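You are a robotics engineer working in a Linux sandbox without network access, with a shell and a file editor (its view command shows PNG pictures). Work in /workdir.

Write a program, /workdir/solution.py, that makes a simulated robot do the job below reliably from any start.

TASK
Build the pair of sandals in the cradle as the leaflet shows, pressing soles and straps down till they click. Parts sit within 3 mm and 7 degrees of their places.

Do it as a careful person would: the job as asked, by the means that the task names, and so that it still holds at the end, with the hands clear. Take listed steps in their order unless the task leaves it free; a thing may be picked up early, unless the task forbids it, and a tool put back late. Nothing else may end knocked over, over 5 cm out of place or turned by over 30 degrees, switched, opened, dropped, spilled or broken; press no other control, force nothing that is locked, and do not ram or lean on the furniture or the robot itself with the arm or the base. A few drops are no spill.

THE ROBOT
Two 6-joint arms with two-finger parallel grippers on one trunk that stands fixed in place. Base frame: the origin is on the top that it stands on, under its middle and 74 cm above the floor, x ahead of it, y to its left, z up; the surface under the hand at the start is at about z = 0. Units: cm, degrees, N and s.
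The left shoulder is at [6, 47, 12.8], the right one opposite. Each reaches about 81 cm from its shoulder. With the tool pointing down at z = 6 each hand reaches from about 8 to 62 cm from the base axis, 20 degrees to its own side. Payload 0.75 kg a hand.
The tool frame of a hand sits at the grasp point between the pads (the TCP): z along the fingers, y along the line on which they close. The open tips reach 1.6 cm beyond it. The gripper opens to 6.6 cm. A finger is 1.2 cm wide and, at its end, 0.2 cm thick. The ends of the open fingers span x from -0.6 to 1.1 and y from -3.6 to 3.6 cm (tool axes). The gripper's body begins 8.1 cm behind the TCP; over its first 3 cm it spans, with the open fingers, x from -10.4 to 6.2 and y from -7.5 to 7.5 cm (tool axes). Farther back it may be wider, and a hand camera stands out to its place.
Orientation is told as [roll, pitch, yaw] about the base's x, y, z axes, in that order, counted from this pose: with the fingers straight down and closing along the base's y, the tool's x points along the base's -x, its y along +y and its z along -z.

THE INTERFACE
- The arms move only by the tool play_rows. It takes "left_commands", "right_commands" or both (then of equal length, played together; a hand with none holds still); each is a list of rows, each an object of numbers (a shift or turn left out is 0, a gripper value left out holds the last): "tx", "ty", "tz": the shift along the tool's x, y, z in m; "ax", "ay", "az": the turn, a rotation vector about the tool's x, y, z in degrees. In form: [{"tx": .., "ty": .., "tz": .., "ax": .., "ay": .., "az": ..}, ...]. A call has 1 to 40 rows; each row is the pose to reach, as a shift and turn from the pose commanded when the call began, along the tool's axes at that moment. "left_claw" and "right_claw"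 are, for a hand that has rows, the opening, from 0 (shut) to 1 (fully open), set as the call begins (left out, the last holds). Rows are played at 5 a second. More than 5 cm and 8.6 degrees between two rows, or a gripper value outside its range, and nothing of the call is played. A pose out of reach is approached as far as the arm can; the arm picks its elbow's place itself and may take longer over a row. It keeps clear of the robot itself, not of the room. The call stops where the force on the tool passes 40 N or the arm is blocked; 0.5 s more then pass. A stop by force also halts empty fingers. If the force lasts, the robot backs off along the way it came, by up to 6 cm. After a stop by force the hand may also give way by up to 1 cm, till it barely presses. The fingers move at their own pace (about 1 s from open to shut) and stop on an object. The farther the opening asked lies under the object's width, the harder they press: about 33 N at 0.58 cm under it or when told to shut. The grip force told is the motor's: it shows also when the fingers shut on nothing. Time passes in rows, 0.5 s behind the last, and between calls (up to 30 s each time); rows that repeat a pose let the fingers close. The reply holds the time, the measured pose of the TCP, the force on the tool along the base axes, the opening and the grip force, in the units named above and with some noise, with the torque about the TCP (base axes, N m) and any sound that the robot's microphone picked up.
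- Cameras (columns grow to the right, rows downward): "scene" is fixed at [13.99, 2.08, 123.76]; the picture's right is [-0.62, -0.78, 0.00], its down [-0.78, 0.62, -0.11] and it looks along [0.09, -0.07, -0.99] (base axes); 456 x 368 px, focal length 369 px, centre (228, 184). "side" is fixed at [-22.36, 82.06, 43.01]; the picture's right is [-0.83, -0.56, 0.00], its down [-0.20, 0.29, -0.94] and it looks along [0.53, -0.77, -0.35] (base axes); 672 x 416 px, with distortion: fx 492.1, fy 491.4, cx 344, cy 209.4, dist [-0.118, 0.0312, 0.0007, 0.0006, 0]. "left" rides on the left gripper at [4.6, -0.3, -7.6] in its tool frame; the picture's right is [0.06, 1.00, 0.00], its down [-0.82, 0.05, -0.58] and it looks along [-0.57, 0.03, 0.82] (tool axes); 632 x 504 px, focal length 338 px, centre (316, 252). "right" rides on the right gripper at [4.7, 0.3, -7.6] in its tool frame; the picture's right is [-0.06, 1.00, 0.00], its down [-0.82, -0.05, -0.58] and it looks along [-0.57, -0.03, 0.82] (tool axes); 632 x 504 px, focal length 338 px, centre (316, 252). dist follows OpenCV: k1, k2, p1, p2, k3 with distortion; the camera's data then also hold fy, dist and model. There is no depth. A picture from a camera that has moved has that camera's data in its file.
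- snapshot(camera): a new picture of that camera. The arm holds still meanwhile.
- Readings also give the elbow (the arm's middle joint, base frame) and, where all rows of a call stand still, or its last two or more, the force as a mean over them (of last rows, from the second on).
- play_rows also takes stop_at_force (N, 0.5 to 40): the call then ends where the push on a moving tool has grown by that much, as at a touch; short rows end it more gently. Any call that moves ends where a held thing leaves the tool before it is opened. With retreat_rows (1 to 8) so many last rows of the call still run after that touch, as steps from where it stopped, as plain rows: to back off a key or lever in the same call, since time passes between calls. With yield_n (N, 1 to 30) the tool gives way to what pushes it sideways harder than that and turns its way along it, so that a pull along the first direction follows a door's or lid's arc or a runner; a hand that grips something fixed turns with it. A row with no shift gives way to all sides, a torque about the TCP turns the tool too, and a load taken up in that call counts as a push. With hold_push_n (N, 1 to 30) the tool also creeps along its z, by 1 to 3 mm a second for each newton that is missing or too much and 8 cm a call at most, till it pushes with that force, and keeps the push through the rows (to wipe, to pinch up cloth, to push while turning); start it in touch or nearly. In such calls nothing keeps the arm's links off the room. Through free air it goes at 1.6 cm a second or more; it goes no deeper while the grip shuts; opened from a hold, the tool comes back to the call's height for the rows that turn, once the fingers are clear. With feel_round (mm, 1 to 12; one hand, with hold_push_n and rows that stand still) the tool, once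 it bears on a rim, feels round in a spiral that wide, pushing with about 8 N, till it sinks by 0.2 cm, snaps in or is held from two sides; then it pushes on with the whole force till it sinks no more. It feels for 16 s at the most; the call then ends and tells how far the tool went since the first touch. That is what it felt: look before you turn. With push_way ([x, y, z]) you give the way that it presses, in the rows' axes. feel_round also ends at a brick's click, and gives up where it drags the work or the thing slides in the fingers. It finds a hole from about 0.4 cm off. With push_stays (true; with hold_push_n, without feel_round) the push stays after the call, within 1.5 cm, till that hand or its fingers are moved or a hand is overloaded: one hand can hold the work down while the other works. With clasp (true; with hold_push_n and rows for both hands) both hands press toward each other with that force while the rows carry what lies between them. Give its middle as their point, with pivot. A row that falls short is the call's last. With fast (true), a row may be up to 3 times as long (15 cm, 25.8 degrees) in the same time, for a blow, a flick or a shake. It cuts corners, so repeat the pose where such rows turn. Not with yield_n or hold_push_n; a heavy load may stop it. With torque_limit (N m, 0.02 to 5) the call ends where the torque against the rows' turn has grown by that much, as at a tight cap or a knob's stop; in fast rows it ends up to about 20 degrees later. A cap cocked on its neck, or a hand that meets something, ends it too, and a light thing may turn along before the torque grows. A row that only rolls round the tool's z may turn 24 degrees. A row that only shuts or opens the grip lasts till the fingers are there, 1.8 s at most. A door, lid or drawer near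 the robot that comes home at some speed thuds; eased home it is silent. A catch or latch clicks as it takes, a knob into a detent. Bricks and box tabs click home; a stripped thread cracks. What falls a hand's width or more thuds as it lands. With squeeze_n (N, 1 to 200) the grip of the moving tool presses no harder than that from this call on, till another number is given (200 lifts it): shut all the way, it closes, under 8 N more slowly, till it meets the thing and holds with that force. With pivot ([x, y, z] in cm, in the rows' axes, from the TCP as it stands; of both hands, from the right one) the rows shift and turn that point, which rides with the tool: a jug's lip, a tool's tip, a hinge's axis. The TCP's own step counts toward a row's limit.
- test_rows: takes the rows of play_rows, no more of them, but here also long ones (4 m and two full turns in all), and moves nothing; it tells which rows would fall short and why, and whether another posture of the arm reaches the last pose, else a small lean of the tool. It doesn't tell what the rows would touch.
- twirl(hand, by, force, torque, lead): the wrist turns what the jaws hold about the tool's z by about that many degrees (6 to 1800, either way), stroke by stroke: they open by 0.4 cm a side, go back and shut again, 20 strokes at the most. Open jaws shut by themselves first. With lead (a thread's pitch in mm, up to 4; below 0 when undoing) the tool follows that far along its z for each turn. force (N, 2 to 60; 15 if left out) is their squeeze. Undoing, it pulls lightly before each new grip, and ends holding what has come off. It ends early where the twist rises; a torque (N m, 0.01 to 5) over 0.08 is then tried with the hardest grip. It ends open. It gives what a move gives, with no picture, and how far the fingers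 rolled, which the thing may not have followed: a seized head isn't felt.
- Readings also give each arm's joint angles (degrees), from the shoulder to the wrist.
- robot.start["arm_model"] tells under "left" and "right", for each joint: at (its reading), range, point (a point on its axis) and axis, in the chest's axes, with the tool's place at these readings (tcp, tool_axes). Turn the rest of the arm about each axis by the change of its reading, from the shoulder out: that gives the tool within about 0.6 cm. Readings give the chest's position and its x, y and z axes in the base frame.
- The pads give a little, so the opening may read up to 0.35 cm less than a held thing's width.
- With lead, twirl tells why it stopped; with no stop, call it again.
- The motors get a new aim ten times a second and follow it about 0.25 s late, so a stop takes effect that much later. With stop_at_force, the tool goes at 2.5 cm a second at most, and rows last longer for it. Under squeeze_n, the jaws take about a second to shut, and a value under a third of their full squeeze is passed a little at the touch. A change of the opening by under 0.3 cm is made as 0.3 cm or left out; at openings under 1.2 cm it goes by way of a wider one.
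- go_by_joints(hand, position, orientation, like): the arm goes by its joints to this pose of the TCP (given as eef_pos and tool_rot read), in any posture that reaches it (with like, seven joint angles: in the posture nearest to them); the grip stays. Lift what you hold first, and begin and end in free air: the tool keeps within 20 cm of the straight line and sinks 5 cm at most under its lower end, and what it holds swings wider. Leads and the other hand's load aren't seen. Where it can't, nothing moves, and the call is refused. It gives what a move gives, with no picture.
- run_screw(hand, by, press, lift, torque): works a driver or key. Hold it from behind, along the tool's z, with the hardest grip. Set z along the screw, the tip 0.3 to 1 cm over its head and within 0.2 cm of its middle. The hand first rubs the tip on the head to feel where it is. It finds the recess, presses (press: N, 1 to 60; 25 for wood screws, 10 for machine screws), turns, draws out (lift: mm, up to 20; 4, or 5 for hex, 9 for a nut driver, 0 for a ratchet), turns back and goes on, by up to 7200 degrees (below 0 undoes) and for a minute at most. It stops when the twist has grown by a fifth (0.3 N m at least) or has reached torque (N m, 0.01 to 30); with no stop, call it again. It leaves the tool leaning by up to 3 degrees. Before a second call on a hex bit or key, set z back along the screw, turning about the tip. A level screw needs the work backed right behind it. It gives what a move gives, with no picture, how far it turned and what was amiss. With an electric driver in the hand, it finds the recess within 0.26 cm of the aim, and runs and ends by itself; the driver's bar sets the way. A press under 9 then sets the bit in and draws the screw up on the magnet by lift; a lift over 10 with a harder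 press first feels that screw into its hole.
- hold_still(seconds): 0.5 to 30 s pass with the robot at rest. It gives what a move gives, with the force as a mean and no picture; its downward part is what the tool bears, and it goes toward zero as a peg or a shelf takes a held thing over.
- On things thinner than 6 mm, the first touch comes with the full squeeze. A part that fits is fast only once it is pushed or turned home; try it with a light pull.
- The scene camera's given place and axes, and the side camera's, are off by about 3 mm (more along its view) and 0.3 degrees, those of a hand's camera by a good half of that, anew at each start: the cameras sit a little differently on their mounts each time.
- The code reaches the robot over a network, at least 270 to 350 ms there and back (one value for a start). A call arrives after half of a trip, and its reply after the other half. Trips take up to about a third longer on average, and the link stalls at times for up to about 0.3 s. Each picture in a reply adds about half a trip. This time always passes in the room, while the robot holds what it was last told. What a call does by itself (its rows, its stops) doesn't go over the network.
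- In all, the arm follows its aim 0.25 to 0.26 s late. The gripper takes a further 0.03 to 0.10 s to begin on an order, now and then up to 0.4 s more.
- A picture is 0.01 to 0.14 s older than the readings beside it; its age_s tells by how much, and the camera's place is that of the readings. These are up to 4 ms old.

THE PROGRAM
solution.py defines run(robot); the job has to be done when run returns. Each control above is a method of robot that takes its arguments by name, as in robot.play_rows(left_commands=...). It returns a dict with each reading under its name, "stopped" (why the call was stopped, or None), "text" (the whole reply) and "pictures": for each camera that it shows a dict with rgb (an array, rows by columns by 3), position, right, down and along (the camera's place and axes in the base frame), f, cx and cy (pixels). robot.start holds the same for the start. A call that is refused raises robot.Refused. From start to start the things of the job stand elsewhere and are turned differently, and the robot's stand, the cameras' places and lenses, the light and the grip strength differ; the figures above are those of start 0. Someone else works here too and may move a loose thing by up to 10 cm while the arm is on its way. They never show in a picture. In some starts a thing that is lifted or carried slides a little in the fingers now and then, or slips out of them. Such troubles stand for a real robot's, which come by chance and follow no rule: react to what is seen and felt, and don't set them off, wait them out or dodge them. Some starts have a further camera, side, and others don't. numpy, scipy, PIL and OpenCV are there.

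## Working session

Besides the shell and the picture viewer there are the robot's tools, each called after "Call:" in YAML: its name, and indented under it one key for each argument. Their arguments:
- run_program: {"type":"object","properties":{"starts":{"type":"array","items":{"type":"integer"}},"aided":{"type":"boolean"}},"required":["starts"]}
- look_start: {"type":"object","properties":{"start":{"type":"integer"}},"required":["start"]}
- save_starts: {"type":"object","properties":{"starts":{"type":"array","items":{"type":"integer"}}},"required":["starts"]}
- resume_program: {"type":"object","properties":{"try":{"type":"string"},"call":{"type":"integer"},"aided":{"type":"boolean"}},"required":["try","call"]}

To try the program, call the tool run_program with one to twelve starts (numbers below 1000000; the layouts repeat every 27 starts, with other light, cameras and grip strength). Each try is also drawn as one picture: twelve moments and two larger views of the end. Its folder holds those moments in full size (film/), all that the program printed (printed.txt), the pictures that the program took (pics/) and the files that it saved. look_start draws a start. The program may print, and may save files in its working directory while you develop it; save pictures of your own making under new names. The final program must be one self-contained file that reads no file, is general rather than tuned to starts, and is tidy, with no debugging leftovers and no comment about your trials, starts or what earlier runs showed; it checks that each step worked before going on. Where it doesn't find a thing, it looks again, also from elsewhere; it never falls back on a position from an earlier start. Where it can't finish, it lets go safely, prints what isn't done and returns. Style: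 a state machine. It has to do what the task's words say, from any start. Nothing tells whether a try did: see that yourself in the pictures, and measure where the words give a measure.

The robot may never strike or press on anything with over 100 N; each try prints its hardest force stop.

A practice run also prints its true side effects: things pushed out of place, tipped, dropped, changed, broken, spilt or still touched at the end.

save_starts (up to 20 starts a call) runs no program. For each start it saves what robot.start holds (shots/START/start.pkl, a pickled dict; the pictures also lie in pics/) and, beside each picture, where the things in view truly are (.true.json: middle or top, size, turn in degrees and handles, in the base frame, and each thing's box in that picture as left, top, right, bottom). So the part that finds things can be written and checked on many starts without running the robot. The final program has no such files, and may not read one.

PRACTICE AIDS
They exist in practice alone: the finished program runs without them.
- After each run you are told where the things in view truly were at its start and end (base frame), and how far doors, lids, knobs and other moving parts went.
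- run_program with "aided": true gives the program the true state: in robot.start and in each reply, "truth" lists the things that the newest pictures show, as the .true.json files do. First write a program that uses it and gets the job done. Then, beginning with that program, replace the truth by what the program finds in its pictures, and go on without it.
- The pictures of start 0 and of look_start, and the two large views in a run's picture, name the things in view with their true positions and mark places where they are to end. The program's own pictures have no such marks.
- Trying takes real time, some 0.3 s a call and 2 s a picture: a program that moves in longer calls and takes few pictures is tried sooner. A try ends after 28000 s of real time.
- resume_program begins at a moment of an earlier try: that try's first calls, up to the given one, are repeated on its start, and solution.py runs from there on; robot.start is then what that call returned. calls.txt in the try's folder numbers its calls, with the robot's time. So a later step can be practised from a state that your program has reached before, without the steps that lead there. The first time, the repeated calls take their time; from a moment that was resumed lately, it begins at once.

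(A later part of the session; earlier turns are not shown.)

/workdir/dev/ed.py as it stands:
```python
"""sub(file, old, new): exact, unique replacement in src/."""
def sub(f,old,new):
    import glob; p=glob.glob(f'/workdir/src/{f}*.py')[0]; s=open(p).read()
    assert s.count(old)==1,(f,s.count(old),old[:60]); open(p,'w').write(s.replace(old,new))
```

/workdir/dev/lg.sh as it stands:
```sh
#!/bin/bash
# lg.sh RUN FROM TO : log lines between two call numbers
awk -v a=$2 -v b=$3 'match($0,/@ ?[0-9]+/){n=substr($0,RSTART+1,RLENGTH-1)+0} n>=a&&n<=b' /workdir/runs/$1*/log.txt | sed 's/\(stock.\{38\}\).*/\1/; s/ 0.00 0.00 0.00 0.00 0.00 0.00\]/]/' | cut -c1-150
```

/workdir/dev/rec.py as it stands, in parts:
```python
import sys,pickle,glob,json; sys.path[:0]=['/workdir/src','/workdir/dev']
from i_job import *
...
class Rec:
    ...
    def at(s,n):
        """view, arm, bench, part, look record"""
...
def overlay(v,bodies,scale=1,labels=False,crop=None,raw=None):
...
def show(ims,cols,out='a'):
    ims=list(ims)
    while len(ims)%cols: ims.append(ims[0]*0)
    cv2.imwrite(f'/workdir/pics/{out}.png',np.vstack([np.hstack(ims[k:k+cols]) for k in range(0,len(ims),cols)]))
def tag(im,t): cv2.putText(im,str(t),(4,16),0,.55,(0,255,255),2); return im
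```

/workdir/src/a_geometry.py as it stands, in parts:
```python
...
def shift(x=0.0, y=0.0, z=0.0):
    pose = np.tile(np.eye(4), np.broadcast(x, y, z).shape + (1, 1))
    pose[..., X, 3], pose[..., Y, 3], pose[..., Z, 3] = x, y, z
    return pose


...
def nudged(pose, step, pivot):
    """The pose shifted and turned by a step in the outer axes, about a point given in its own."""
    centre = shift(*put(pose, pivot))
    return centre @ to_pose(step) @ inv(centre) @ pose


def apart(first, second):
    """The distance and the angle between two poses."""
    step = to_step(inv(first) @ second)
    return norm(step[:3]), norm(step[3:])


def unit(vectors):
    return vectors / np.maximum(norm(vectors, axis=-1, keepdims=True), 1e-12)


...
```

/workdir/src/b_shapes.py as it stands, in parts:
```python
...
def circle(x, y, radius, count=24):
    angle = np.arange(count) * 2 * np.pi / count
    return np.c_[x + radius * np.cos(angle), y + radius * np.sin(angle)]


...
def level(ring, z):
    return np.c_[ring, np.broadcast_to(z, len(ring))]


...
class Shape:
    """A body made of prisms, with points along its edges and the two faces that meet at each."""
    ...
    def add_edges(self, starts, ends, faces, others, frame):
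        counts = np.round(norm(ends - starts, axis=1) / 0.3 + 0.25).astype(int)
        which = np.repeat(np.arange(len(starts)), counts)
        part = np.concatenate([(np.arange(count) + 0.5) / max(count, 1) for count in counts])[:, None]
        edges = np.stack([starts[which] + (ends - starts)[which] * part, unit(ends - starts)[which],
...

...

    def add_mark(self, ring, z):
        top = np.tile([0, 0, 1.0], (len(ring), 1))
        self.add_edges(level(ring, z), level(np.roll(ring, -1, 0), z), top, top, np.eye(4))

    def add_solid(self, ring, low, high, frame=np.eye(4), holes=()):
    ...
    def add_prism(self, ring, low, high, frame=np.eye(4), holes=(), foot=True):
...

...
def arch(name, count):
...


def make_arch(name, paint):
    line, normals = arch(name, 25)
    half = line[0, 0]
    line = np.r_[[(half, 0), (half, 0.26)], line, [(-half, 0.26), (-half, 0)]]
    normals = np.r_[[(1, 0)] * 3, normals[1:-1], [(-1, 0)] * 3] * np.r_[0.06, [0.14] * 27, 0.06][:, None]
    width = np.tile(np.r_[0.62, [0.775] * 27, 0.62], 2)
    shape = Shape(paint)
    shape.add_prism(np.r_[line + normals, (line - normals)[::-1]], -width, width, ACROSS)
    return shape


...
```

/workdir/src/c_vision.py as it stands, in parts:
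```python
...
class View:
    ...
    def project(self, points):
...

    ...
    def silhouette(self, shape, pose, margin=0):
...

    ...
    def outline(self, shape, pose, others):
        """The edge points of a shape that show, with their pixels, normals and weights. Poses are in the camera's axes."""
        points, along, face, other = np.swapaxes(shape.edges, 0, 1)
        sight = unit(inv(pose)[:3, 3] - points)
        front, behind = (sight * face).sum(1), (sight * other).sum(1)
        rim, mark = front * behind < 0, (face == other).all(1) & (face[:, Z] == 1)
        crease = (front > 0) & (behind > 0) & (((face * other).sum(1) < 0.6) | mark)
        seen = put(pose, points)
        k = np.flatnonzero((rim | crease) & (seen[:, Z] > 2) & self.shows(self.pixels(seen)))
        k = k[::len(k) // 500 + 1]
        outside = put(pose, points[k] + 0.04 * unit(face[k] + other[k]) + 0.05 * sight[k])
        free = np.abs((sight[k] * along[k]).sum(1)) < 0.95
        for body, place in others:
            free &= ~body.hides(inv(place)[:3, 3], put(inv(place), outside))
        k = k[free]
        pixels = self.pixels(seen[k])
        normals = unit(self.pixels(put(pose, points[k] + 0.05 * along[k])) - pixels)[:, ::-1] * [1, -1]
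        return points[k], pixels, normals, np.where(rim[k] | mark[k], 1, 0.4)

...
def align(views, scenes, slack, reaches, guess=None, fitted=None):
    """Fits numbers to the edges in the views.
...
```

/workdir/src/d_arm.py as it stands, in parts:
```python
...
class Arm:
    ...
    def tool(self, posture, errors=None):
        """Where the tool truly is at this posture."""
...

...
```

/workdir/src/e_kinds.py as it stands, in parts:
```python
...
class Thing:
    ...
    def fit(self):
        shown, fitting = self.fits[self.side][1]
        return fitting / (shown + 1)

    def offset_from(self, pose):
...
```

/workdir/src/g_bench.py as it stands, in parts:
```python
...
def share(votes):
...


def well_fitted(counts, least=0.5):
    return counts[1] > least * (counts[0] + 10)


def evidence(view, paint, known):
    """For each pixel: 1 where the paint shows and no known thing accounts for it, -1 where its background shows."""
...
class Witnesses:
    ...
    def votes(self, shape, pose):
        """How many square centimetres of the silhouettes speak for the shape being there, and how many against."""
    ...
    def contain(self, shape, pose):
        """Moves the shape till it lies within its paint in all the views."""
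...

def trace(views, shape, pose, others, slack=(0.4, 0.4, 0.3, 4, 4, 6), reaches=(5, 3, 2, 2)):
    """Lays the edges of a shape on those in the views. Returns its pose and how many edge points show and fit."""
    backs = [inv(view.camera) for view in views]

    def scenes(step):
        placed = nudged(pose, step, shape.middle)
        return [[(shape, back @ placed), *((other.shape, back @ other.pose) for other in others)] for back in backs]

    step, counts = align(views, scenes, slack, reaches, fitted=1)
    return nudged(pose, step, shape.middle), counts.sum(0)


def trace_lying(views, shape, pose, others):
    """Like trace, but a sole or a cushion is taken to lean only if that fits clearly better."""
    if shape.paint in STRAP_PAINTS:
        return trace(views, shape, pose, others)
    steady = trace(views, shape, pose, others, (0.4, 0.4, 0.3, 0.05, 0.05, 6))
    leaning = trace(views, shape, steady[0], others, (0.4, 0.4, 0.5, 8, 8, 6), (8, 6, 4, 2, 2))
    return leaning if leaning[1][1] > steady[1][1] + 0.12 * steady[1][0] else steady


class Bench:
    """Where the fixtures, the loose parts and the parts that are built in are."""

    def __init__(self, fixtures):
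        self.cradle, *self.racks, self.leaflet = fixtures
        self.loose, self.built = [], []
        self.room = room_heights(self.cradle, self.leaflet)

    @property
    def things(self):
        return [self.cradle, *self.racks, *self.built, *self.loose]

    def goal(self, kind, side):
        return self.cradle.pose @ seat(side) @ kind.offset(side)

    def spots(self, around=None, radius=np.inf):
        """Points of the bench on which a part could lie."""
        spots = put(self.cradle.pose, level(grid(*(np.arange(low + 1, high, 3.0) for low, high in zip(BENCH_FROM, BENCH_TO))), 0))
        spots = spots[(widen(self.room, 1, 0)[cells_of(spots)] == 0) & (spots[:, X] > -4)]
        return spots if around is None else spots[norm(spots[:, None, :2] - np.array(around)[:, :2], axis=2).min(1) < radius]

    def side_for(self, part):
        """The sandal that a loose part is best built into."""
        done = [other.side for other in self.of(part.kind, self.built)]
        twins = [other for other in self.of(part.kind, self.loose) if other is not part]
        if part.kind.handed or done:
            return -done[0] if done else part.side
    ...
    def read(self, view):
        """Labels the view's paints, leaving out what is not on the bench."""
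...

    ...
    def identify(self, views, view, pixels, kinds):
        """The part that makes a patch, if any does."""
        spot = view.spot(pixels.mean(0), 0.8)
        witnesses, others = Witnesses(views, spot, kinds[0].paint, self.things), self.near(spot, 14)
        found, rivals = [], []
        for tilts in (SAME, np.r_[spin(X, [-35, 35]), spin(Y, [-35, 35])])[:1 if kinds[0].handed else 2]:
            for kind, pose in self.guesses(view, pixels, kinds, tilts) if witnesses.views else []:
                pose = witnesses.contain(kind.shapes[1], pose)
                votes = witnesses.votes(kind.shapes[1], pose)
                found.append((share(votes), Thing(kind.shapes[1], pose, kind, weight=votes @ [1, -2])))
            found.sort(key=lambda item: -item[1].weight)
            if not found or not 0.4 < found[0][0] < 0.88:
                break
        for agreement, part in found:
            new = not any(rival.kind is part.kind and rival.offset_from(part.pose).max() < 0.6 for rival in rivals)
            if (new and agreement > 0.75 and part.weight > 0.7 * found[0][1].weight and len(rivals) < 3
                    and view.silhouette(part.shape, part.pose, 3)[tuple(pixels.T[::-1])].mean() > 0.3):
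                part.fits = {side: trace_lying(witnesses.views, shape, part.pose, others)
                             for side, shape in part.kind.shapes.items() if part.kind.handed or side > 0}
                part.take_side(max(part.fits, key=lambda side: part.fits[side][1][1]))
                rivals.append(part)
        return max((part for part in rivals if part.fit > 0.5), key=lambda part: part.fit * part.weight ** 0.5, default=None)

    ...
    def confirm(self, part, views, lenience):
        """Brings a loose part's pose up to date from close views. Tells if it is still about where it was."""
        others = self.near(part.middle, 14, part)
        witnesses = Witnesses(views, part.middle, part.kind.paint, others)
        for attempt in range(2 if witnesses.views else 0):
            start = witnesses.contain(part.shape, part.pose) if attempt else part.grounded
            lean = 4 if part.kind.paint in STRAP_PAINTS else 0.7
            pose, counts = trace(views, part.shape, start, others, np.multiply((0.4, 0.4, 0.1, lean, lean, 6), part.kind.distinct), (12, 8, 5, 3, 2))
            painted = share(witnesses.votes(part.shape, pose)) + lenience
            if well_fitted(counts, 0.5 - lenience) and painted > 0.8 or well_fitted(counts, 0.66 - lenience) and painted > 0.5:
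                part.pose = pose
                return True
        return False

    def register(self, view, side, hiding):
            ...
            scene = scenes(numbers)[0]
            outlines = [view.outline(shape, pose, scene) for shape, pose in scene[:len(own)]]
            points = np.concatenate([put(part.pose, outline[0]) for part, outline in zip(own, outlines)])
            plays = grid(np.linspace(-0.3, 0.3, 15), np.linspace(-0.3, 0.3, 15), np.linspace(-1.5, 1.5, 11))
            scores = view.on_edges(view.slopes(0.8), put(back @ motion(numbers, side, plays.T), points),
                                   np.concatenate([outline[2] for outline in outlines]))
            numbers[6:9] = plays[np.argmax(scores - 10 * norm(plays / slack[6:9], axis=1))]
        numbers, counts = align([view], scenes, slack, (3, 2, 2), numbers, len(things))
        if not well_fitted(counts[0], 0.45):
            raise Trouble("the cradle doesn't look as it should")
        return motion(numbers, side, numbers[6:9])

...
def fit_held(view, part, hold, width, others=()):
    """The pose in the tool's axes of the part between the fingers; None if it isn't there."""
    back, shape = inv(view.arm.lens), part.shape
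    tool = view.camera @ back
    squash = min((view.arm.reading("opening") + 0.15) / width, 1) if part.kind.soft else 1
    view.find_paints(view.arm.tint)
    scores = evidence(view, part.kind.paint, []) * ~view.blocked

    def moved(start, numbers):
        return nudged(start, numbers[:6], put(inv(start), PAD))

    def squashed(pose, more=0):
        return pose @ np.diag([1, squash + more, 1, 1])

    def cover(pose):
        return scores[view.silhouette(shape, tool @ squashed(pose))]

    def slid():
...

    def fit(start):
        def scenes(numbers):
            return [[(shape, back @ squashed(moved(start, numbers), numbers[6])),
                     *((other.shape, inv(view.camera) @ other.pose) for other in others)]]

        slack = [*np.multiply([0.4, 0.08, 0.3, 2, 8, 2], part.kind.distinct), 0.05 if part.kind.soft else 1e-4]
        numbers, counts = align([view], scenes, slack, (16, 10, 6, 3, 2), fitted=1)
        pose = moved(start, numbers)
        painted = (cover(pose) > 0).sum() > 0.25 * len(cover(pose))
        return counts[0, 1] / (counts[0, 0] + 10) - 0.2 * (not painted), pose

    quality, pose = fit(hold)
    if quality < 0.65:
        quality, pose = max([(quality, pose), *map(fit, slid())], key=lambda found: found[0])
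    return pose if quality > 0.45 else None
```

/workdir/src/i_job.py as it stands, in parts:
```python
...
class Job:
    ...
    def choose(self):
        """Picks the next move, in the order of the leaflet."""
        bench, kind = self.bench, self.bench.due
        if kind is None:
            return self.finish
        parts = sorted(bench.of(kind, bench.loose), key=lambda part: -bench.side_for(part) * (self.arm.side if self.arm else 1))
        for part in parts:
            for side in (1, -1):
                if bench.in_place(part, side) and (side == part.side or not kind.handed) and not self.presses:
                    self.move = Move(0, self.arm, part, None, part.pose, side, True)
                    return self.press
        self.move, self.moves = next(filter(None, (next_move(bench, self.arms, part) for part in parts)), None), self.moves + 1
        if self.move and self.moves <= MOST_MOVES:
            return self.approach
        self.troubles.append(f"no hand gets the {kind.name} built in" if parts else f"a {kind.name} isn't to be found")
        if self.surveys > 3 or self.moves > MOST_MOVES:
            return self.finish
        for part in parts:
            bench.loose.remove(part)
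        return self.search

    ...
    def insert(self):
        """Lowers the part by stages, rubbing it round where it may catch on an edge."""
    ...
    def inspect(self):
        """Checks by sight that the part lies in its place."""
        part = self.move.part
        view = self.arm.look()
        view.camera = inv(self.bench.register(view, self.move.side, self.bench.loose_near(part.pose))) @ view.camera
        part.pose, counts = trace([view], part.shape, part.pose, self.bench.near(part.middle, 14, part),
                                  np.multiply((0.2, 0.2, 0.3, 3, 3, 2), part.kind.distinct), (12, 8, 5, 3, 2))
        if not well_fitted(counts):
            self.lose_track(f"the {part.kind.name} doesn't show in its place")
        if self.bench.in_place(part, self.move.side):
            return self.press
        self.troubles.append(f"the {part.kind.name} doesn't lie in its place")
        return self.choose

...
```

View /workdir/pics/a.png

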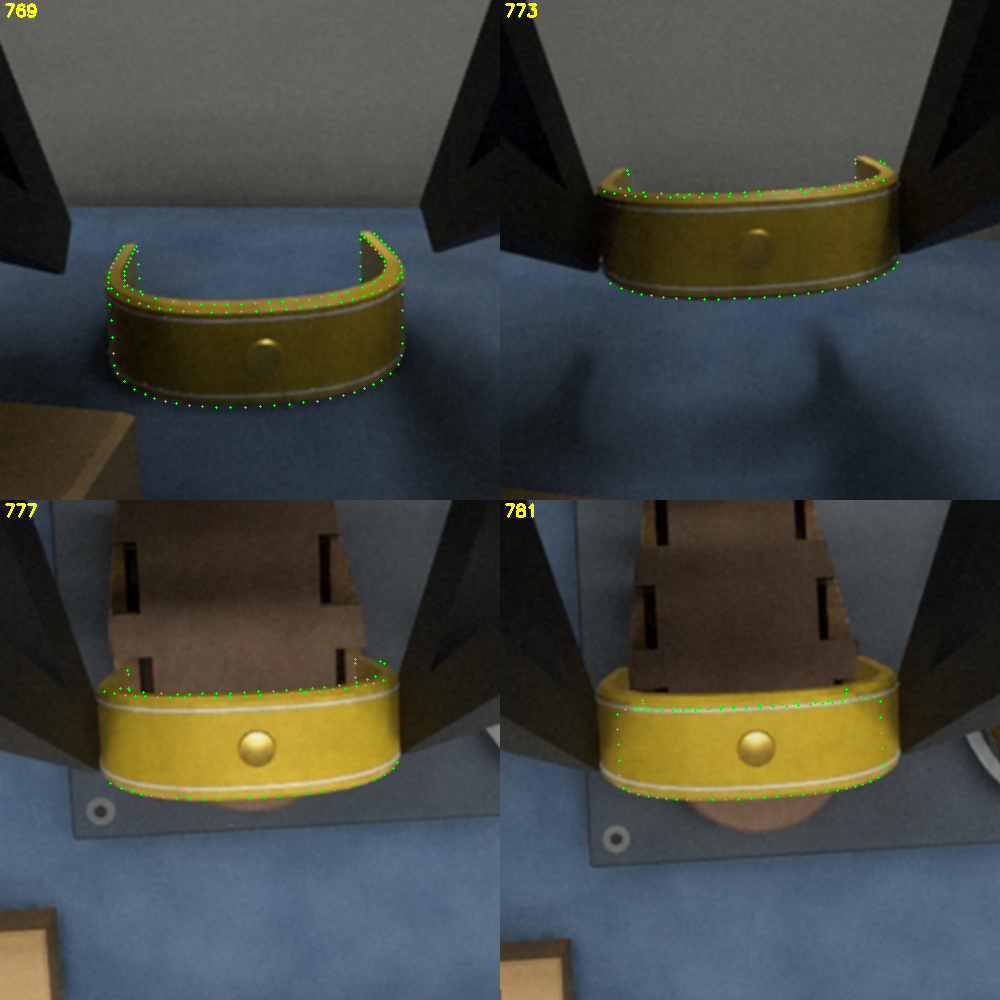

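```bash
cd /workdir; cat > /tmp/c.py <<'E'
import sys; sys.path.insert(0,'/workdir/dev')
from rec import *
R=Rec('022_start1'); ims=[]
seen=set(); ns=list(R.looks)
for n,m in zip(ns,ns[1:]):
    L=R.looks[n]
    if L['state']=='aim' and R.looks[m]['hold'] is not None and L['part'][0]>=4 and L['part'][0] not in seen or L['state']=='take' and L['part'][0] in(6,7) and L['part'][0]+10 not in seen:
        seen.add(L['part'][0]+10*(L['state']=='take'))
        v,a,B,part,L=R.at(n); pose=a.tool(v.posture)@R.looks[m]['hold'] if L['state']=='aim' else part.pose
        ims.append(tag(overlay(v,[(part.shape,pose)],1.7,crop=(put(pose,part.shape.middle+[0,0,1]),220)),n))
show(ims,3)
E
python3 /tmp/c.py
```

```text
(no output)
```

View /workdir/pics/a.png

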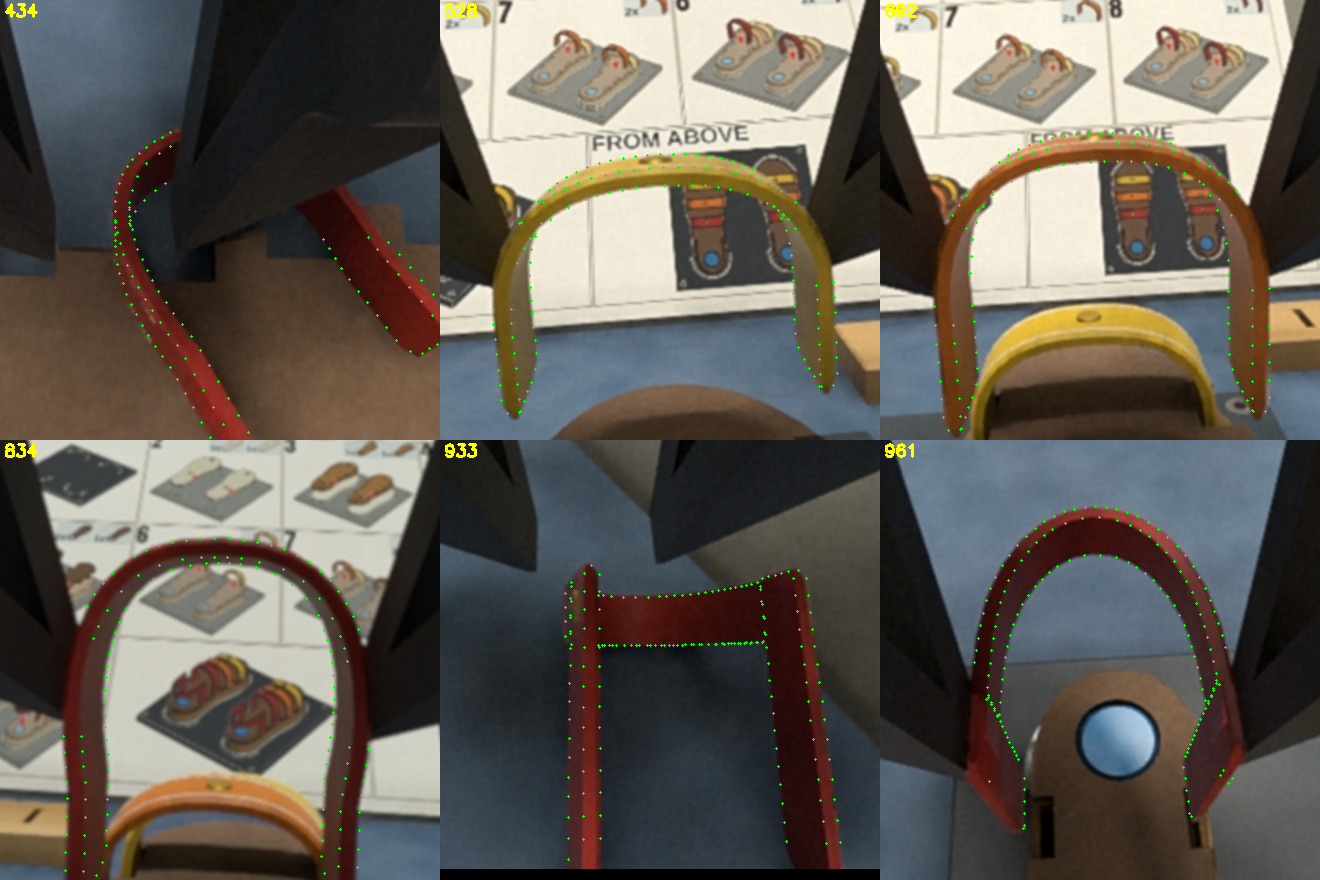

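```bash
cd /workdir; cat > /tmp/c.py <<'E'
import sys; sys.path.insert(0,'/workdir/dev')
from rec import *
ims=[]
def unwrap(v,pose,name,n):
    line,normals=arch(name,160); half=line[0,0]; leg=np.linspace(0,line[0,1],30)
    line=np.r_[np.c_[leg*0+half,leg],line,np.c_[leg*0-half,leg[::-1]]]; normals=np.r_[[(1,0)]*30,normals,[(-1,0)]*30]
    o=line+.14*normals; xs=np.arange(-1,1.001,.02)
    P=np.array([np.c_[np.full(len(o),x),o] for x in xs]); px=v.project(put(pose,P.reshape(-1,3))).reshape(len(xs),-1,2)
    im=cv2.remap(v.image,px.astype('f4'),None,cv2.INTER_LINEAR); prof=im[:,85:102,2].mean(1)+im[:,118:135,2].mean(1)
    print(n,name,[round(xs[k],2) for k in range(1,100) if prof[k]>prof[k-1] and prof[k]>=prof[k+1] and prof[k]>np.median(prof)*1.3])
    return tag(cv2.resize((im[...,::-1]*1.5).clip(0,255).astype('u1'),None,fx=3,fy=1.6),n)
R=Rec('022_start4')
v,a,B,part,L=R.at(777); ims.append(unwrap(v,a.tool(v.posture)@L['hold'],'toe strap',777))
for run in('022_start4','022_start1'):
  R=Rec(run); ns=list(R.looks); cand=[]
  for n,m in zip(ns,ns[1:]):
    L=R.looks[m]
    if R.looks[n]['state'] in('take','approach') and L['state']=='take' and L['part'][0] in(4,5,6):
        v,a,B,part,_=R.at(n); p=L['part'][2]; e=put(inv(p),v.camera[:3,3])-[0,0,3]; cand.append((abs(e[0])/norm(e),n,m))
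  for c,n,m in sorted(cand)[:3]:
    v,a,B,part,_=R.at(n); ims.append(unwrap(v,R.looks[m]['part'][2],part.kind.name,n))
show(ims,2)
E
python3 /tmp/c.py
```

```text
777 toe strap [np.float64(-0.58), np.float64(0.62), np.float64(0.78), np.float64(0.94)]
765 toe strap [np.float64(-0.8), np.float64(-0.64), np.float64(0.58)]
1223 middle strap [np.float64(-0.72), np.float64(-0.58), np.float64(0.62)]
1216 middle strap [np.float64(-0.72), np.float64(-0.56), np.float64(0.64)]
787 middle strap []
584 toe strap [np.float64(-0.7)]
681 middle strap [np.float64(-0.52), np.float64(0.9)]
```

View /workdir/pics/a.png

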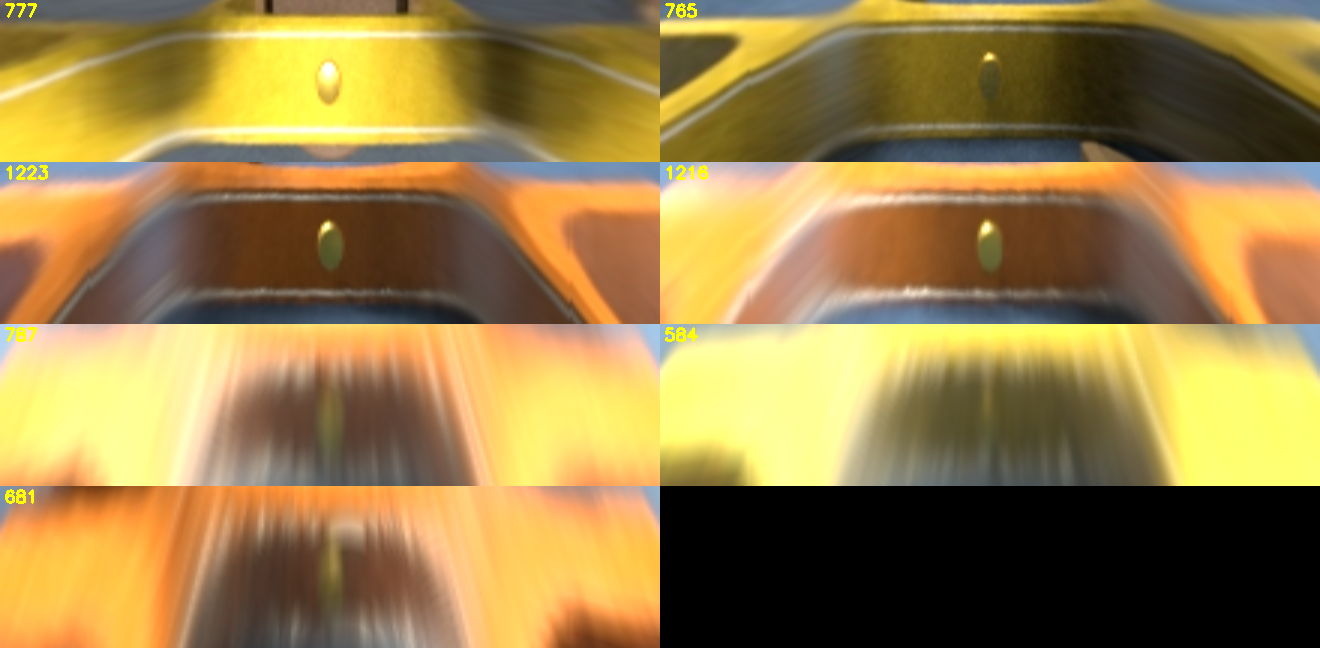

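```bash
cd /workdir; dev/lg.sh 022_start1 484 527 | grep -v "close_in\|sink" | cut -c1-140;  dev/lg.sh 022_start1 627 645;  cat > /tmp/c.py <<'E'
import sys; sys.path.insert(0,'/workdir/dev')
from rec import *
R=Rec('022_start1'); ims=[]; ns=list(R.looks)
for e in(645,746):
  i=ns.index(e)
  for n in ns[i-2:i+1]:
    v,a,B,part,L=R.at(n); pose=part.pose if L['hold'] is None else a.tool(v.posture)@L['hold']
    ims.append(tag(overlay(v,[(part.shape,pose)],1.2,crop=(put(a.tool(v.posture),PAD+[0,0,1]),210)),n))
show(ims,3)
E
python3 /tmp/c.py
```

```text
DONE footbed -1 @ 484
  approach @484 619s
MOVE toe strap -1 at [23 -53 1] c4.2 right w5.5+1.1 b90 q [-19 -13 150 0 43 1] > [34 -10 145 -1 43 -85] ASIDE [25 -36 1]
    confirm 487 True moved [-0.02 0.15 0.28] 10.5 [134  92] truth d=[-0.48 -0.13 0.11] yaw 8.0 tilt 90
  approach @487 623s
MOVE toe strap -1 at [23 -53 1] c4.6 right w5.5+1.1 b105 q [-10 -6 142 -9 54 15] > [48 -6 144 -21 47 -58] ASIDE [25 -36 1]
    confirm 489 True moved [-0.05 0.06 0.22] 9.1 [131 103] truth d=[-0.54 -0.06 0.33] yaw 8.0 tilt 90
  approach @489 626s
MOVE toe strap -1 at [23 -52 1] c4.6 right w0.3+1.8 b90 q [23 4 146 -32 66 -25] > [4 0 142 35 52 48] ASIDE [25 -36 1]
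    confirm 491 True moved [0.07 0.15 -0.04] 12.5 [116 107] truth d=[-0.46 0.08 0.28] yaw 8.0 tilt 90
  approach @491 630s
MOVE toe strap -1 at [23 -52 1] c4.1 right w5.5+1.1 b105 q [-17 -3 139 -1 58 5] > [48 -6 144 -21 47 -58] ASIDE [25 -36 1]
    confirm 493 True moved [-0.07 -0.07 -0.12] 6.3 [132 112] truth d=[-0.54 0.02 0.16] yaw 8.0 tilt 90
  take @493 632s
    confirm 500 True moved [0.01 0.00 0.06] 2.2 [260 211] truth d=[-0.53 0.02 0.23] yaw 8.0 tilt 90
  weigh_up @503 642s
    held 504 [-0.08 0.00 -0.09 -0.17 -7.15 -0.67] [120  46] sq -0.000 op 5.43 truth d=[-0.41 -0.00 0.09] yaw 18.0 tilt 90
    to toe strap -1 at [23 -52 4] c2.0 right w5.5+1.1 b112 q [-17 -2 134 -1 69 4] > [53 -3 143 -28 50 -47] ASIDE [25 -36 1]
  set_down @506 649s
    held 507 [-0.00 0.00 0.02 -0.16 -0.22 0.09] [107 107] sq -0.000 op 5.43 truth d=[-0.31 -0.03 0.19] yaw -46.0 tilt 91
  approach @514 658s
MOVE toe strap -1 at [25 -36 1] c2.0 right w5.5+1.1 b48 q [-4 9 139 36 63 31] > [69 24 104 -63 50 110] 
    confirm 517 True moved [0.02 -0.02 0.09] 0.4 [156 138] truth d=[-0.38 -0.02 0.07] yaw 149.0 tilt 90
  take @517 663s
    confirm 521 True moved [0.02 -0.00 0.04] 0.5 [297 252] truth d=[-0.36 -0.03 0.11] yaw 149.0 tilt 90
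  weigh_up @524 670s
    held 525 [0.10 0.00 -0.07 0.61 -0.82 -0.75] [135 119] sq 0.000 op 5.36 truth d=[-0.39 -0.01 0.12] yaw 10.0 tilt 90
  aim @527 675s
    held 528 [-0.01 0.00 0.00 0.04 0.07 -0.06] [135 126] sq 0.000 op 5.36 truth d=[-0.31 -0.07 0.06] yaw -180.0 tilt 1
    register 528 [-0.02 0.13 0.06 -0.44 -0.16 -0.18 0.02 0.02 -0.02 0.07 -0.00 -0.05] [465 364]
    held 544 [0.00 0.00 -0.00 0.17 -0.20 -0.02] [134 125] sq 0.000 op 5.36 truth d=[-0.36 -0.02 0.05] yaw 180.0 tilt 1
    register 544 [0.00 0.15 0.07 -0.53 -0.05 -0.31 0.04 -0.02 -0.13 0.07 -0.02 -0.14] [514 412]
    held 548 [0.00 -0.00 -0.00 -0.14 0.03 0.22] [135 122] sq 0.000 op 5.36 truth d=[-0.34 -0.07 0.04] yaw 180.0 tilt 1
    register 548 [0.01 0.15 0.08 -0.55 -0.03 -0.32 0.04 -0.02 -0.17 0.06 -0.00 -0.17] [522 417]
DONE toe strap 1 @ 627
  approach @627 797s
MOVE middle strap 1 at [45 5 1] c4.8 left w0.3+1.8 b75 q [-54 49 54 17 67 129] > [-43 13 118 -15 42 -108] ASIDE [34 18 1]
    confirm 630 True moved [-0.03 0.07 0.00] 0.6 [90 85] truth d=[-0.32 -0.13 0.04] yaw 48.0 tilt 90
  take @630 802s
    close_in 6 [0.02 0.01 0.01] rot [-0.1 0.1 0.0]
    confirm 637 True moved [0.01 -0.03 0.05] 0.7 [167 151] truth d=[-0.31 -0.16 0.09] yaw 48.0 tilt 90
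    close_in 3 [0.06 0.02 0.14] rot [-0.2 -0.2 0.0]
    confirm 641 True moved [0.01 0.00 -0.00] 0.0 [166 152] truth d=[-0.30 -0.15 0.09] yaw 48.0 tilt 90
    sink 642 1.77 went [-0.02 -0.01 -1.70] F [-0.1, -0.8, 3.1] 
  weigh_up @644 814s
    held 645 NONE [37 27] 0.23
TROUBLE 645 weigh_up the middle strap isn't in the fingers
  recover @645 815s
```

View /workdir/pics/a.png

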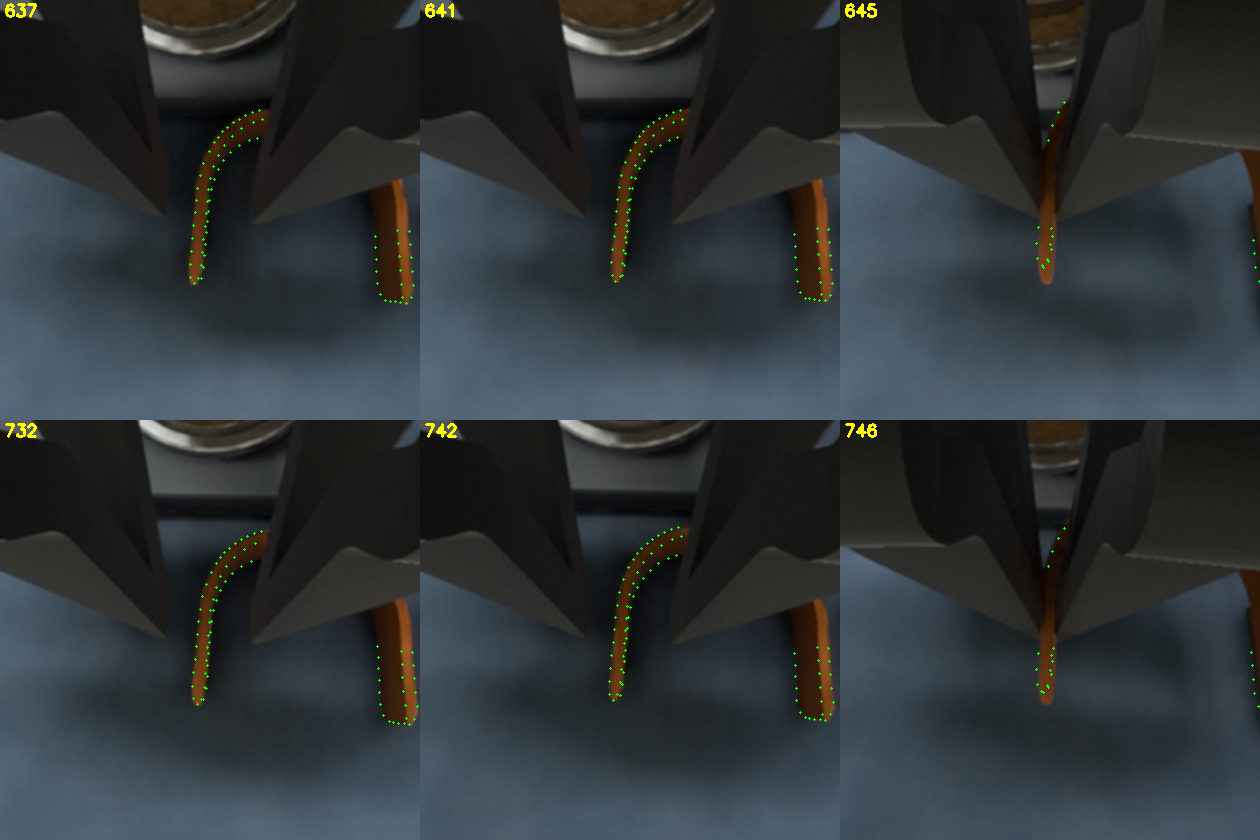

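```bash
cd /workdir; cp -r src /tmp/src_022; cat > /tmp/e.py <<'E'
import sys; sys.path.insert(0,'/workdir/dev')
from ed import sub
# marks on any face
sub('b_','''    def add_mark(self, ring, z):
        top = np.tile([0, 0, 1.0], (len(ring), 1))
        self.add_edges(level(ring, z), level(np.roll(ring, -1, 0), z), top, top, np.eye(4))
''','''    def add_line(self, points, faces, frame=np.eye(4)):
        """Adds an edge that is drawn on a face; it has no second face."""
        faces = np.broadcast_to(faces, points.shape)
        self.add_edges(points[:-1], points[1:], faces, 0 * faces, frame)

    def add_mark(self, ring, z):
        self.add_line(level(np.r_[ring, ring[:1]], z), [0, 0, 1.0])
''')
sub('b_','''    line, normals = arch(name, 25)
    half = line[0, 0]
''','''    line, normals = arch(name, 25)
    shape, half = Shape(paint), line[0, 0]
    shape.add_mark(circle(0, 0, 0.28, 10), line[12, 1] + 0.16)
    for stitches in (-0.635, -0.565, 0.565, 0.635):
        shape.add_line(level(line + 0.14 * normals, stitches), level(normals, 0), ACROSS)
''')
sub('b_','''    shape = Shape(paint)
    shape.add_prism(np.r_[line + normals''','''    shape.add_prism(np.r_[line + normals''')
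sub('c_','''        rim, mark = front * behind < 0, (face == other).all(1) & (face[:, Z] == 1)
        crease = (front > 0) & (behind > 0) & (((face * other).sum(1) < 0.6) | mark)
''','''        rim, mark = front * behind < 0, ~other.any(1) & (front > 0.25)
        crease = (front > 0) & (behind > 0) & ((face * other).sum(1) < 0.6)
''')
sub('c_','np.flatnonzero((rim | crease) &','np.flatnonzero((rim | crease | mark) &')
# settled attitude
sub('e_k','''    @property
    def fit(self):
''','''    @property
    def settled(self):
        """Its pose, turned into the nearest attitude in which it can lie on a level top."""
        ups = (np.array(self.kind.rests)[:, None] @ self.kind.turns)[..., Z, :3].reshape(-1, 3) @ self.pose[:3, :3].T
        up = ups[ups[:, Z].argmax()]
        turn = unit(np.cross(up, [0, 0, 1])) * np.degrees(np.arccos(min(up[Z], 1)))
        return replace(self, pose=nudged(self.pose, np.r_[0, 0, 0, turn], self.shape.middle)).grounded

    @property
    def fit(self):
''')
sub('g_','''def trace(views, shape, pose, others, slack=(0.4, 0.4, 0.3, 4, 4, 6), reaches=(5, 3, 2, 2)):''','''def trace(views, shape, pose, others, slack, reaches):''')
sub('g_','''def trace_lying(views, shape, pose, others):
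    """Like trace, but a sole or a cushion is taken to lean only if that fits clearly better."""
    if shape.paint in STRAP_PAINTS:
        return trace(views, shape, pose, others)
    steady = trace(views, shape, pose, others, (0.4, 0.4, 0.3, 0.05, 0.05, 6))
    leaning = trace(views, shape, steady[0], others, (0.4, 0.4, 0.5, 8, 8, 6), (8, 6, 4, 2, 2))
    return leaning if leaning[1][1] > steady[1][1] + 0.12 * steady[1][0] else steady
''','''def trace_lying(views, part, others, reaches):
    """Like trace, but the part is taken to lean on something only if that fits clearly better."""
    steady = trace(views, part.shape, part.settled, others, np.multiply((0.4, 0.4, 0.15, 0.1, 0.1, 6), part.kind.distinct), reaches)
    if well_fitted(steady[1], 0.8):
        return steady
    leaning = trace(views, part.shape, part.pose, others, np.multiply((0.4, 0.4, 0.3, 5, 5, 6), part.kind.distinct), reaches)
    return leaning if fit_share(leaning[1]) > fit_share(steady[1]) + 0.1 else steady
''')
sub('g_','''def well_fitted(counts, least=0.5):
    return counts[1] > least * (counts[0] + 10)
''','''def fit_share(counts):
    """The share of the edge points that fit; where few show, they count for less."""
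    return counts[1] / (counts[0] + 10)
''')
sub('g_','well_fitted(steady[1], 0.8)','fit_share(steady[1]) > 0.8')
sub('g_','''{side: trace_lying(witnesses.views, shape, part.pose, others)
''','''{side: trace_lying(witnesses.views, replace(part, shape=shape), others, (6, 4, 3, 2, 2))
''')
sub('g_','''            start = witnesses.contain(part.shape, part.pose) if attempt else part.grounded
            lean = 4 if part.kind.paint in STRAP_PAINTS else 0.7
            pose, counts = trace(views, part.shape, start, others, np.multiply((0.4, 0.4, 0.1, lean, lean, 6), part.kind.distinct), (12, 8, 5, 3, 2))
            painted = share(witnesses.votes(part.shape, pose)) + lenience
            if well_fitted(counts, 0.5 - lenience) and painted > 0.8 or well_fitted(counts, 0.66 - lenience) and painted > 0.5:
''','''            start = replace(part, pose=witnesses.contain(part.shape, part.pose)) if attempt else part
            pose, counts = trace_lying(views, start, others, (12, 8, 5, 3, 2))
            fitted, painted = fit_share(counts) + lenience, share(witnesses.votes(part.shape, pose)) + lenience
            if fitted > 0.5 and painted > 0.8 or fitted > 0.66 and painted > 0.5:
''')
sub('g_','if not well_fitted(counts[0], 0.45):','if fit_share(counts[0]) < 0.45:')
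sub('i_','if not well_fitted(counts):','if fit_share(counts) < 0.5:')
sub('e_k','''        shown, fitting = self.fits[self.side][1]
        return fitting / (shown + 1)
''','''        shown, fitting = self.fits[self.side][1]
        return fitting / (shown + 1)
''')
# fit_held
sub('g_','''    scores = evidence(view, part.kind.paint, []) * ~view.blocked
''','''    scores = evidence(view, part.kind.paint, [])
''')
sub('g_','''        return scores[view.silhouette(shape, tool @ squashed(pose))]
''','''        return scores[view.silhouette(shape, tool @ squashed(pose)) & ~view.blocked]
''')
sub('g_','''    def fit(start):
''','''    def fit(start, reaches=(16, 10, 6, 3, 2)):
''')
sub('g_','''        numbers, counts = align([view], scenes, slack, (16, 10, 6, 3, 2), fitted=1)
        pose = moved(start, numbers)
        painted = (cover(pose) > 0).sum() > 0.25 * len(cover(pose))
        return counts[0, 1] / (counts[0, 0] + 10) - 0.2 * (not painted), pose

    quality, pose = fit(hold)
    if quality < 0.65:
        quality, pose = max([(quality, pose), *map(fit, slid())], key=lambda found: found[0])
    return pose if quality > 0.45 else None''','''        numbers, counts = align([view], scenes, slack, reaches, fitted=1)
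        pose = moved(start, numbers)
        covered = cover(pose)
        return fit_share(counts[0]) - 0.2 * ((covered > 0).sum() <= 0.25 * len(covered)), covered.sum(), pose

    found = [fit(hold, (4, 3, 2)), fit(hold)]
    if max(quality for quality, _, _ in found) < 0.65:
        found += map(fit, slid())
    most = max(100, *(covered for _, covered, _ in found))
    quality, _, pose = max(found, key=lambda item: item[0] + 0.6 * item[1] / most)
    return pose if quality > 0.45 else None''')
E
python3 /tmp/e.py; cat > dev/regr.py <<'E'
"""python3 dev/regr.py confirm|held|inspect RUN...: replays recorded looks through the present code."""
from rec import *
import g_bench,time
last={}
def spy(name):
    old=getattr(g_bench,name)
    def f(*a,**k): r=old(*a,**k); last[name]=r; return r
    setattr(g_bench,name,f)
spy('trace_lying')
def tr(L,part,pose):
    c=[t for t in L['truth'] or [] if t['name'].endswith(part.kind.name)]; m=put(pose,part.shape.middle)
    if not c: return None,''
    t=min(c,key=lambda t:norm(t['centre']-m)); tilt=np.degrees(np.arccos(np.clip(pose[2,2],-1,1))); yaw=np.degrees(np.arctan2(pose[1,0],pose[0,0]))
    d=m-t['centre']; return (d,min(abs(tilt-t['tilt']),abs(180-tilt-t['tilt']))),f"d={d} tilt {tilt:.1f}/{t['tilt']}"
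mode=sys.argv[1]; verbose='-v' in sys.argv
for run in [a for a in sys.argv[2:] if a[0]!='-']:
    R=Rec(run); ns=list(R.looks); t0=time.time(); S=[]; prev=None
    for n,m in zip(ns,ns[1:]):
        L=R.looks[n]
        if mode=='confirm' and L['state'] in('approach','take'):
            v,a,B,part,L=R.at(n); B.read(v)
            if L['state']=='approach': first=(v,part,B)
            else: part,B=first[1:]
            p=part.pose; ok=B.confirm(part,[v] if L['state']=='approach' else [first[0],v],0); f=g_bench.fit_share(last['trace_lying'][1]); e,txt=tr(L,part,part.pose)
            S.append(f)
            if verbose or not ok or f<.62 or e and (e[1]>3 or abs(e[0][2])>.3): print(run,n,L['state'],part.kind.name,ok,f'{f:.2f} moved',np.array(apart(p,part.pose)),txt)
        if mode=='held' and L['state'] in('weigh_up','aim','set_down','push') and L['hold'] is not None and not(L['state']=='aim' and prev=='aim' and n%3):
            v,a,B,part,L=R.at(n); h=fit_held(v,part,L['hold'],L['grasp']['width']); old=R.looks[m]['hold']
            if h is None: print(run,n,L['state'],part.kind.name,'NONE',L['opening']); continue
            e,txt=tr(L,part,a.tool(v.posture)@h); ch=np.array(apart(old@shift(*part.shape.middle),h@shift(*part.shape.middle))) if old is not None else np.zeros(2); S.append(ch[0])
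            if verbose or ch[0]>.12 or ch[1]>2 or e and (e[1]>3 or abs(e[0][2])>.4): print(run,n,L['state'],part.kind.name,'vs old',ch,txt)
        prev=L['state']
    print(run,len(S),np.percentile(S,[10,50,90]),f'{time.time()-t0:.0f}s')
E
cd dev; (python3 regr.py confirm 022_start1 022_start4 > /tmp/r1.txt 2>&1 &) ; python3 regr.py held 022_start1 022_start4; sleep 5; cat /tmp/r1.txt
```

```text
022_start1 504 weigh_up toe strap vs old [0.04 2.27] d=[-0.45  0.02  0.12] tilt 87.5/90
022_start1 592 weigh_up toe strap vs old [0.01 0.28] d=[-0.33 -0.06 -0.15] tilt 97.2/90
022_start1 59 [0.   0.   0.01] 15s
022_start4 151 weigh_up outsole vs old [0. 0.] d=[0.28 0.67 0.21] tilt 3.6/0
022_start4 153 aim outsole vs old [0. 0.] d=[0.23 0.66 0.41] tilt 1.0/4
022_start4 472 aim heel cushion vs old [0.01 0.32] d=[ 0.47  0.42 -0.51] tilt 0.4/0
022_start4 483 aim heel cushion vs old [0. 0.] d=[ 0.49  0.32 -0.5 ] tilt 0.2/1
022_start4 777 aim toe strap vs old [1.18 5.23] d=[ 0.45  0.57 -0.03] tilt 0.0/0
022_start4 779 weigh_up toe strap vs old [1.3  5.61] d=[ 0.45  0.68 -0.01] tilt 0.0/1
022_start4 781 aim toe strap vs old [1.35 6.42] d=[0.46 0.69 0.03] tilt 6.1/6
022_start4 801 aim toe strap vs old [1.34 6.62] d=[0.49 0.66 0.06] tilt 6.8/7
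022_start4 820 weigh_up toe strap vs old [1.33 6.19] d=[ 0.45  0.64 -0.03] tilt 6.1/7
022_start4 822 aim toe strap vs old [1.34 6.62] d=[0.46 0.63 0.04] tilt 6.8/7
022_start4 861 aim toe strap vs old [1.27 6.11] d=[ 0.43  0.61 -0.03] tilt 6.3/7
022_start4 882 weigh_up toe strap vs old [0.6  1.98] d=[ 0.83  0.71 -0.76] tilt 2.5/8
022_start4 884 aim toe strap vs old [1.45 7.07] d=[ 0.52  0.61 -0.01] tilt 7.3/8
022_start4 897 aim toe strap vs old [1.46 7.07] d=[ 0.49  0.61 -0.03] tilt 7.3/8
022_start4 939 aim toe strap vs old [1.48 7.71] d=[ 0.44  0.59 -0.01] tilt 7.0/8
022_start4 964 push toe strap vs old [1.44 7.21] d=[ 0.44  0.62 -0.  ] tilt 6.6/7
022_start4 966 weigh_up toe strap vs old [1.43 7.04] d=[0.47 0.68 0.  ] tilt 6.0/7
022_start4 968 aim toe strap vs old [1.44 7.17] d=[0.49 0.67 0.04] tilt 6.9/7
022_start4 984 aim toe strap vs old [1.44 7.04] d=[0.5  0.6  0.05] tilt 7.2/8
022_start4 1017 aim toe strap vs old [1.42 6.92] d=[0.47 0.65 0.06] tilt 7.2/8
022_start4 1039 push toe strap vs old [0.55 0.56] d=[ 0.92  0.64 -0.73] tilt 5.9/14
022_start4 1041 weigh_up toe strap vs old [0.42 4.03] d=[ 0.7   0.79 -0.5 ] tilt 8.5/14
022_start4 1203 weigh_up middle strap vs old [0.28 4.16] d=[0.04 0.74 0.07] tilt 91.5/92
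022_start4 1360 weigh_up middle strap vs old [0.27 1.31] d=[ 0.57  0.4  -0.07] tilt 1.5/1
022_start4 1362 aim middle strap vs old [0.26 1.67] d=[ 0.54  0.42 -0.05] tilt 1.1/1
022_start4 1380 weigh_up middle strap vs old [0.25 1.37] d=[ 0.51  0.47 -0.06] tilt 1.7/2
022_start4 1382 aim middle strap vs old [0.74 6.02] d=[ 0.58  0.44 -0.1 ] tilt 1.7/2
022_start4 1384 weigh_up middle strap vs old [0.26 1.43] d=[ 0.53  0.51 -0.12] tilt 1.2/1
022_start4 1386 aim middle strap vs old [0.26 1.64] d=[ 0.51  0.43 -0.09] tilt 1.3/1
022_start4 1434 aim middle strap vs old [0.28 1.55] d=[ 0.53  0.42 -0.07] tilt 1.6/2
022_start4 88 [0.   0.   1.34] 13s
022_start1 487 approach toe strap True 0.52 moved [0.25 2.01] d=[-0.46 -0.15 -0.37] tilt 90.0/90
022_start1 54 [0.76 0.85 0.95] 9s
022_start4 374 approach cork midsole True 0.95 moved [0.1  1.13] d=[0.89 0.49 0.32] tilt 0.0/0
022_start4 461 approach heel cushion True 0.59 moved [0.39 6.03] d=[ 0.72  0.85 -0.07] tilt 0.0/0
022_start4 540 approach heel cushion False 0.47 moved [0. 0.] d=[-0.    0.6   0.02] tilt 0.4/0
022_start4 1530 approach ankle strap True 0.59 moved [0.25 0.18] d=[ 0.52  0.68 -0.17] tilt 90.0/90
022_start4 54 [0.7  0.84 0.95] 12s
```

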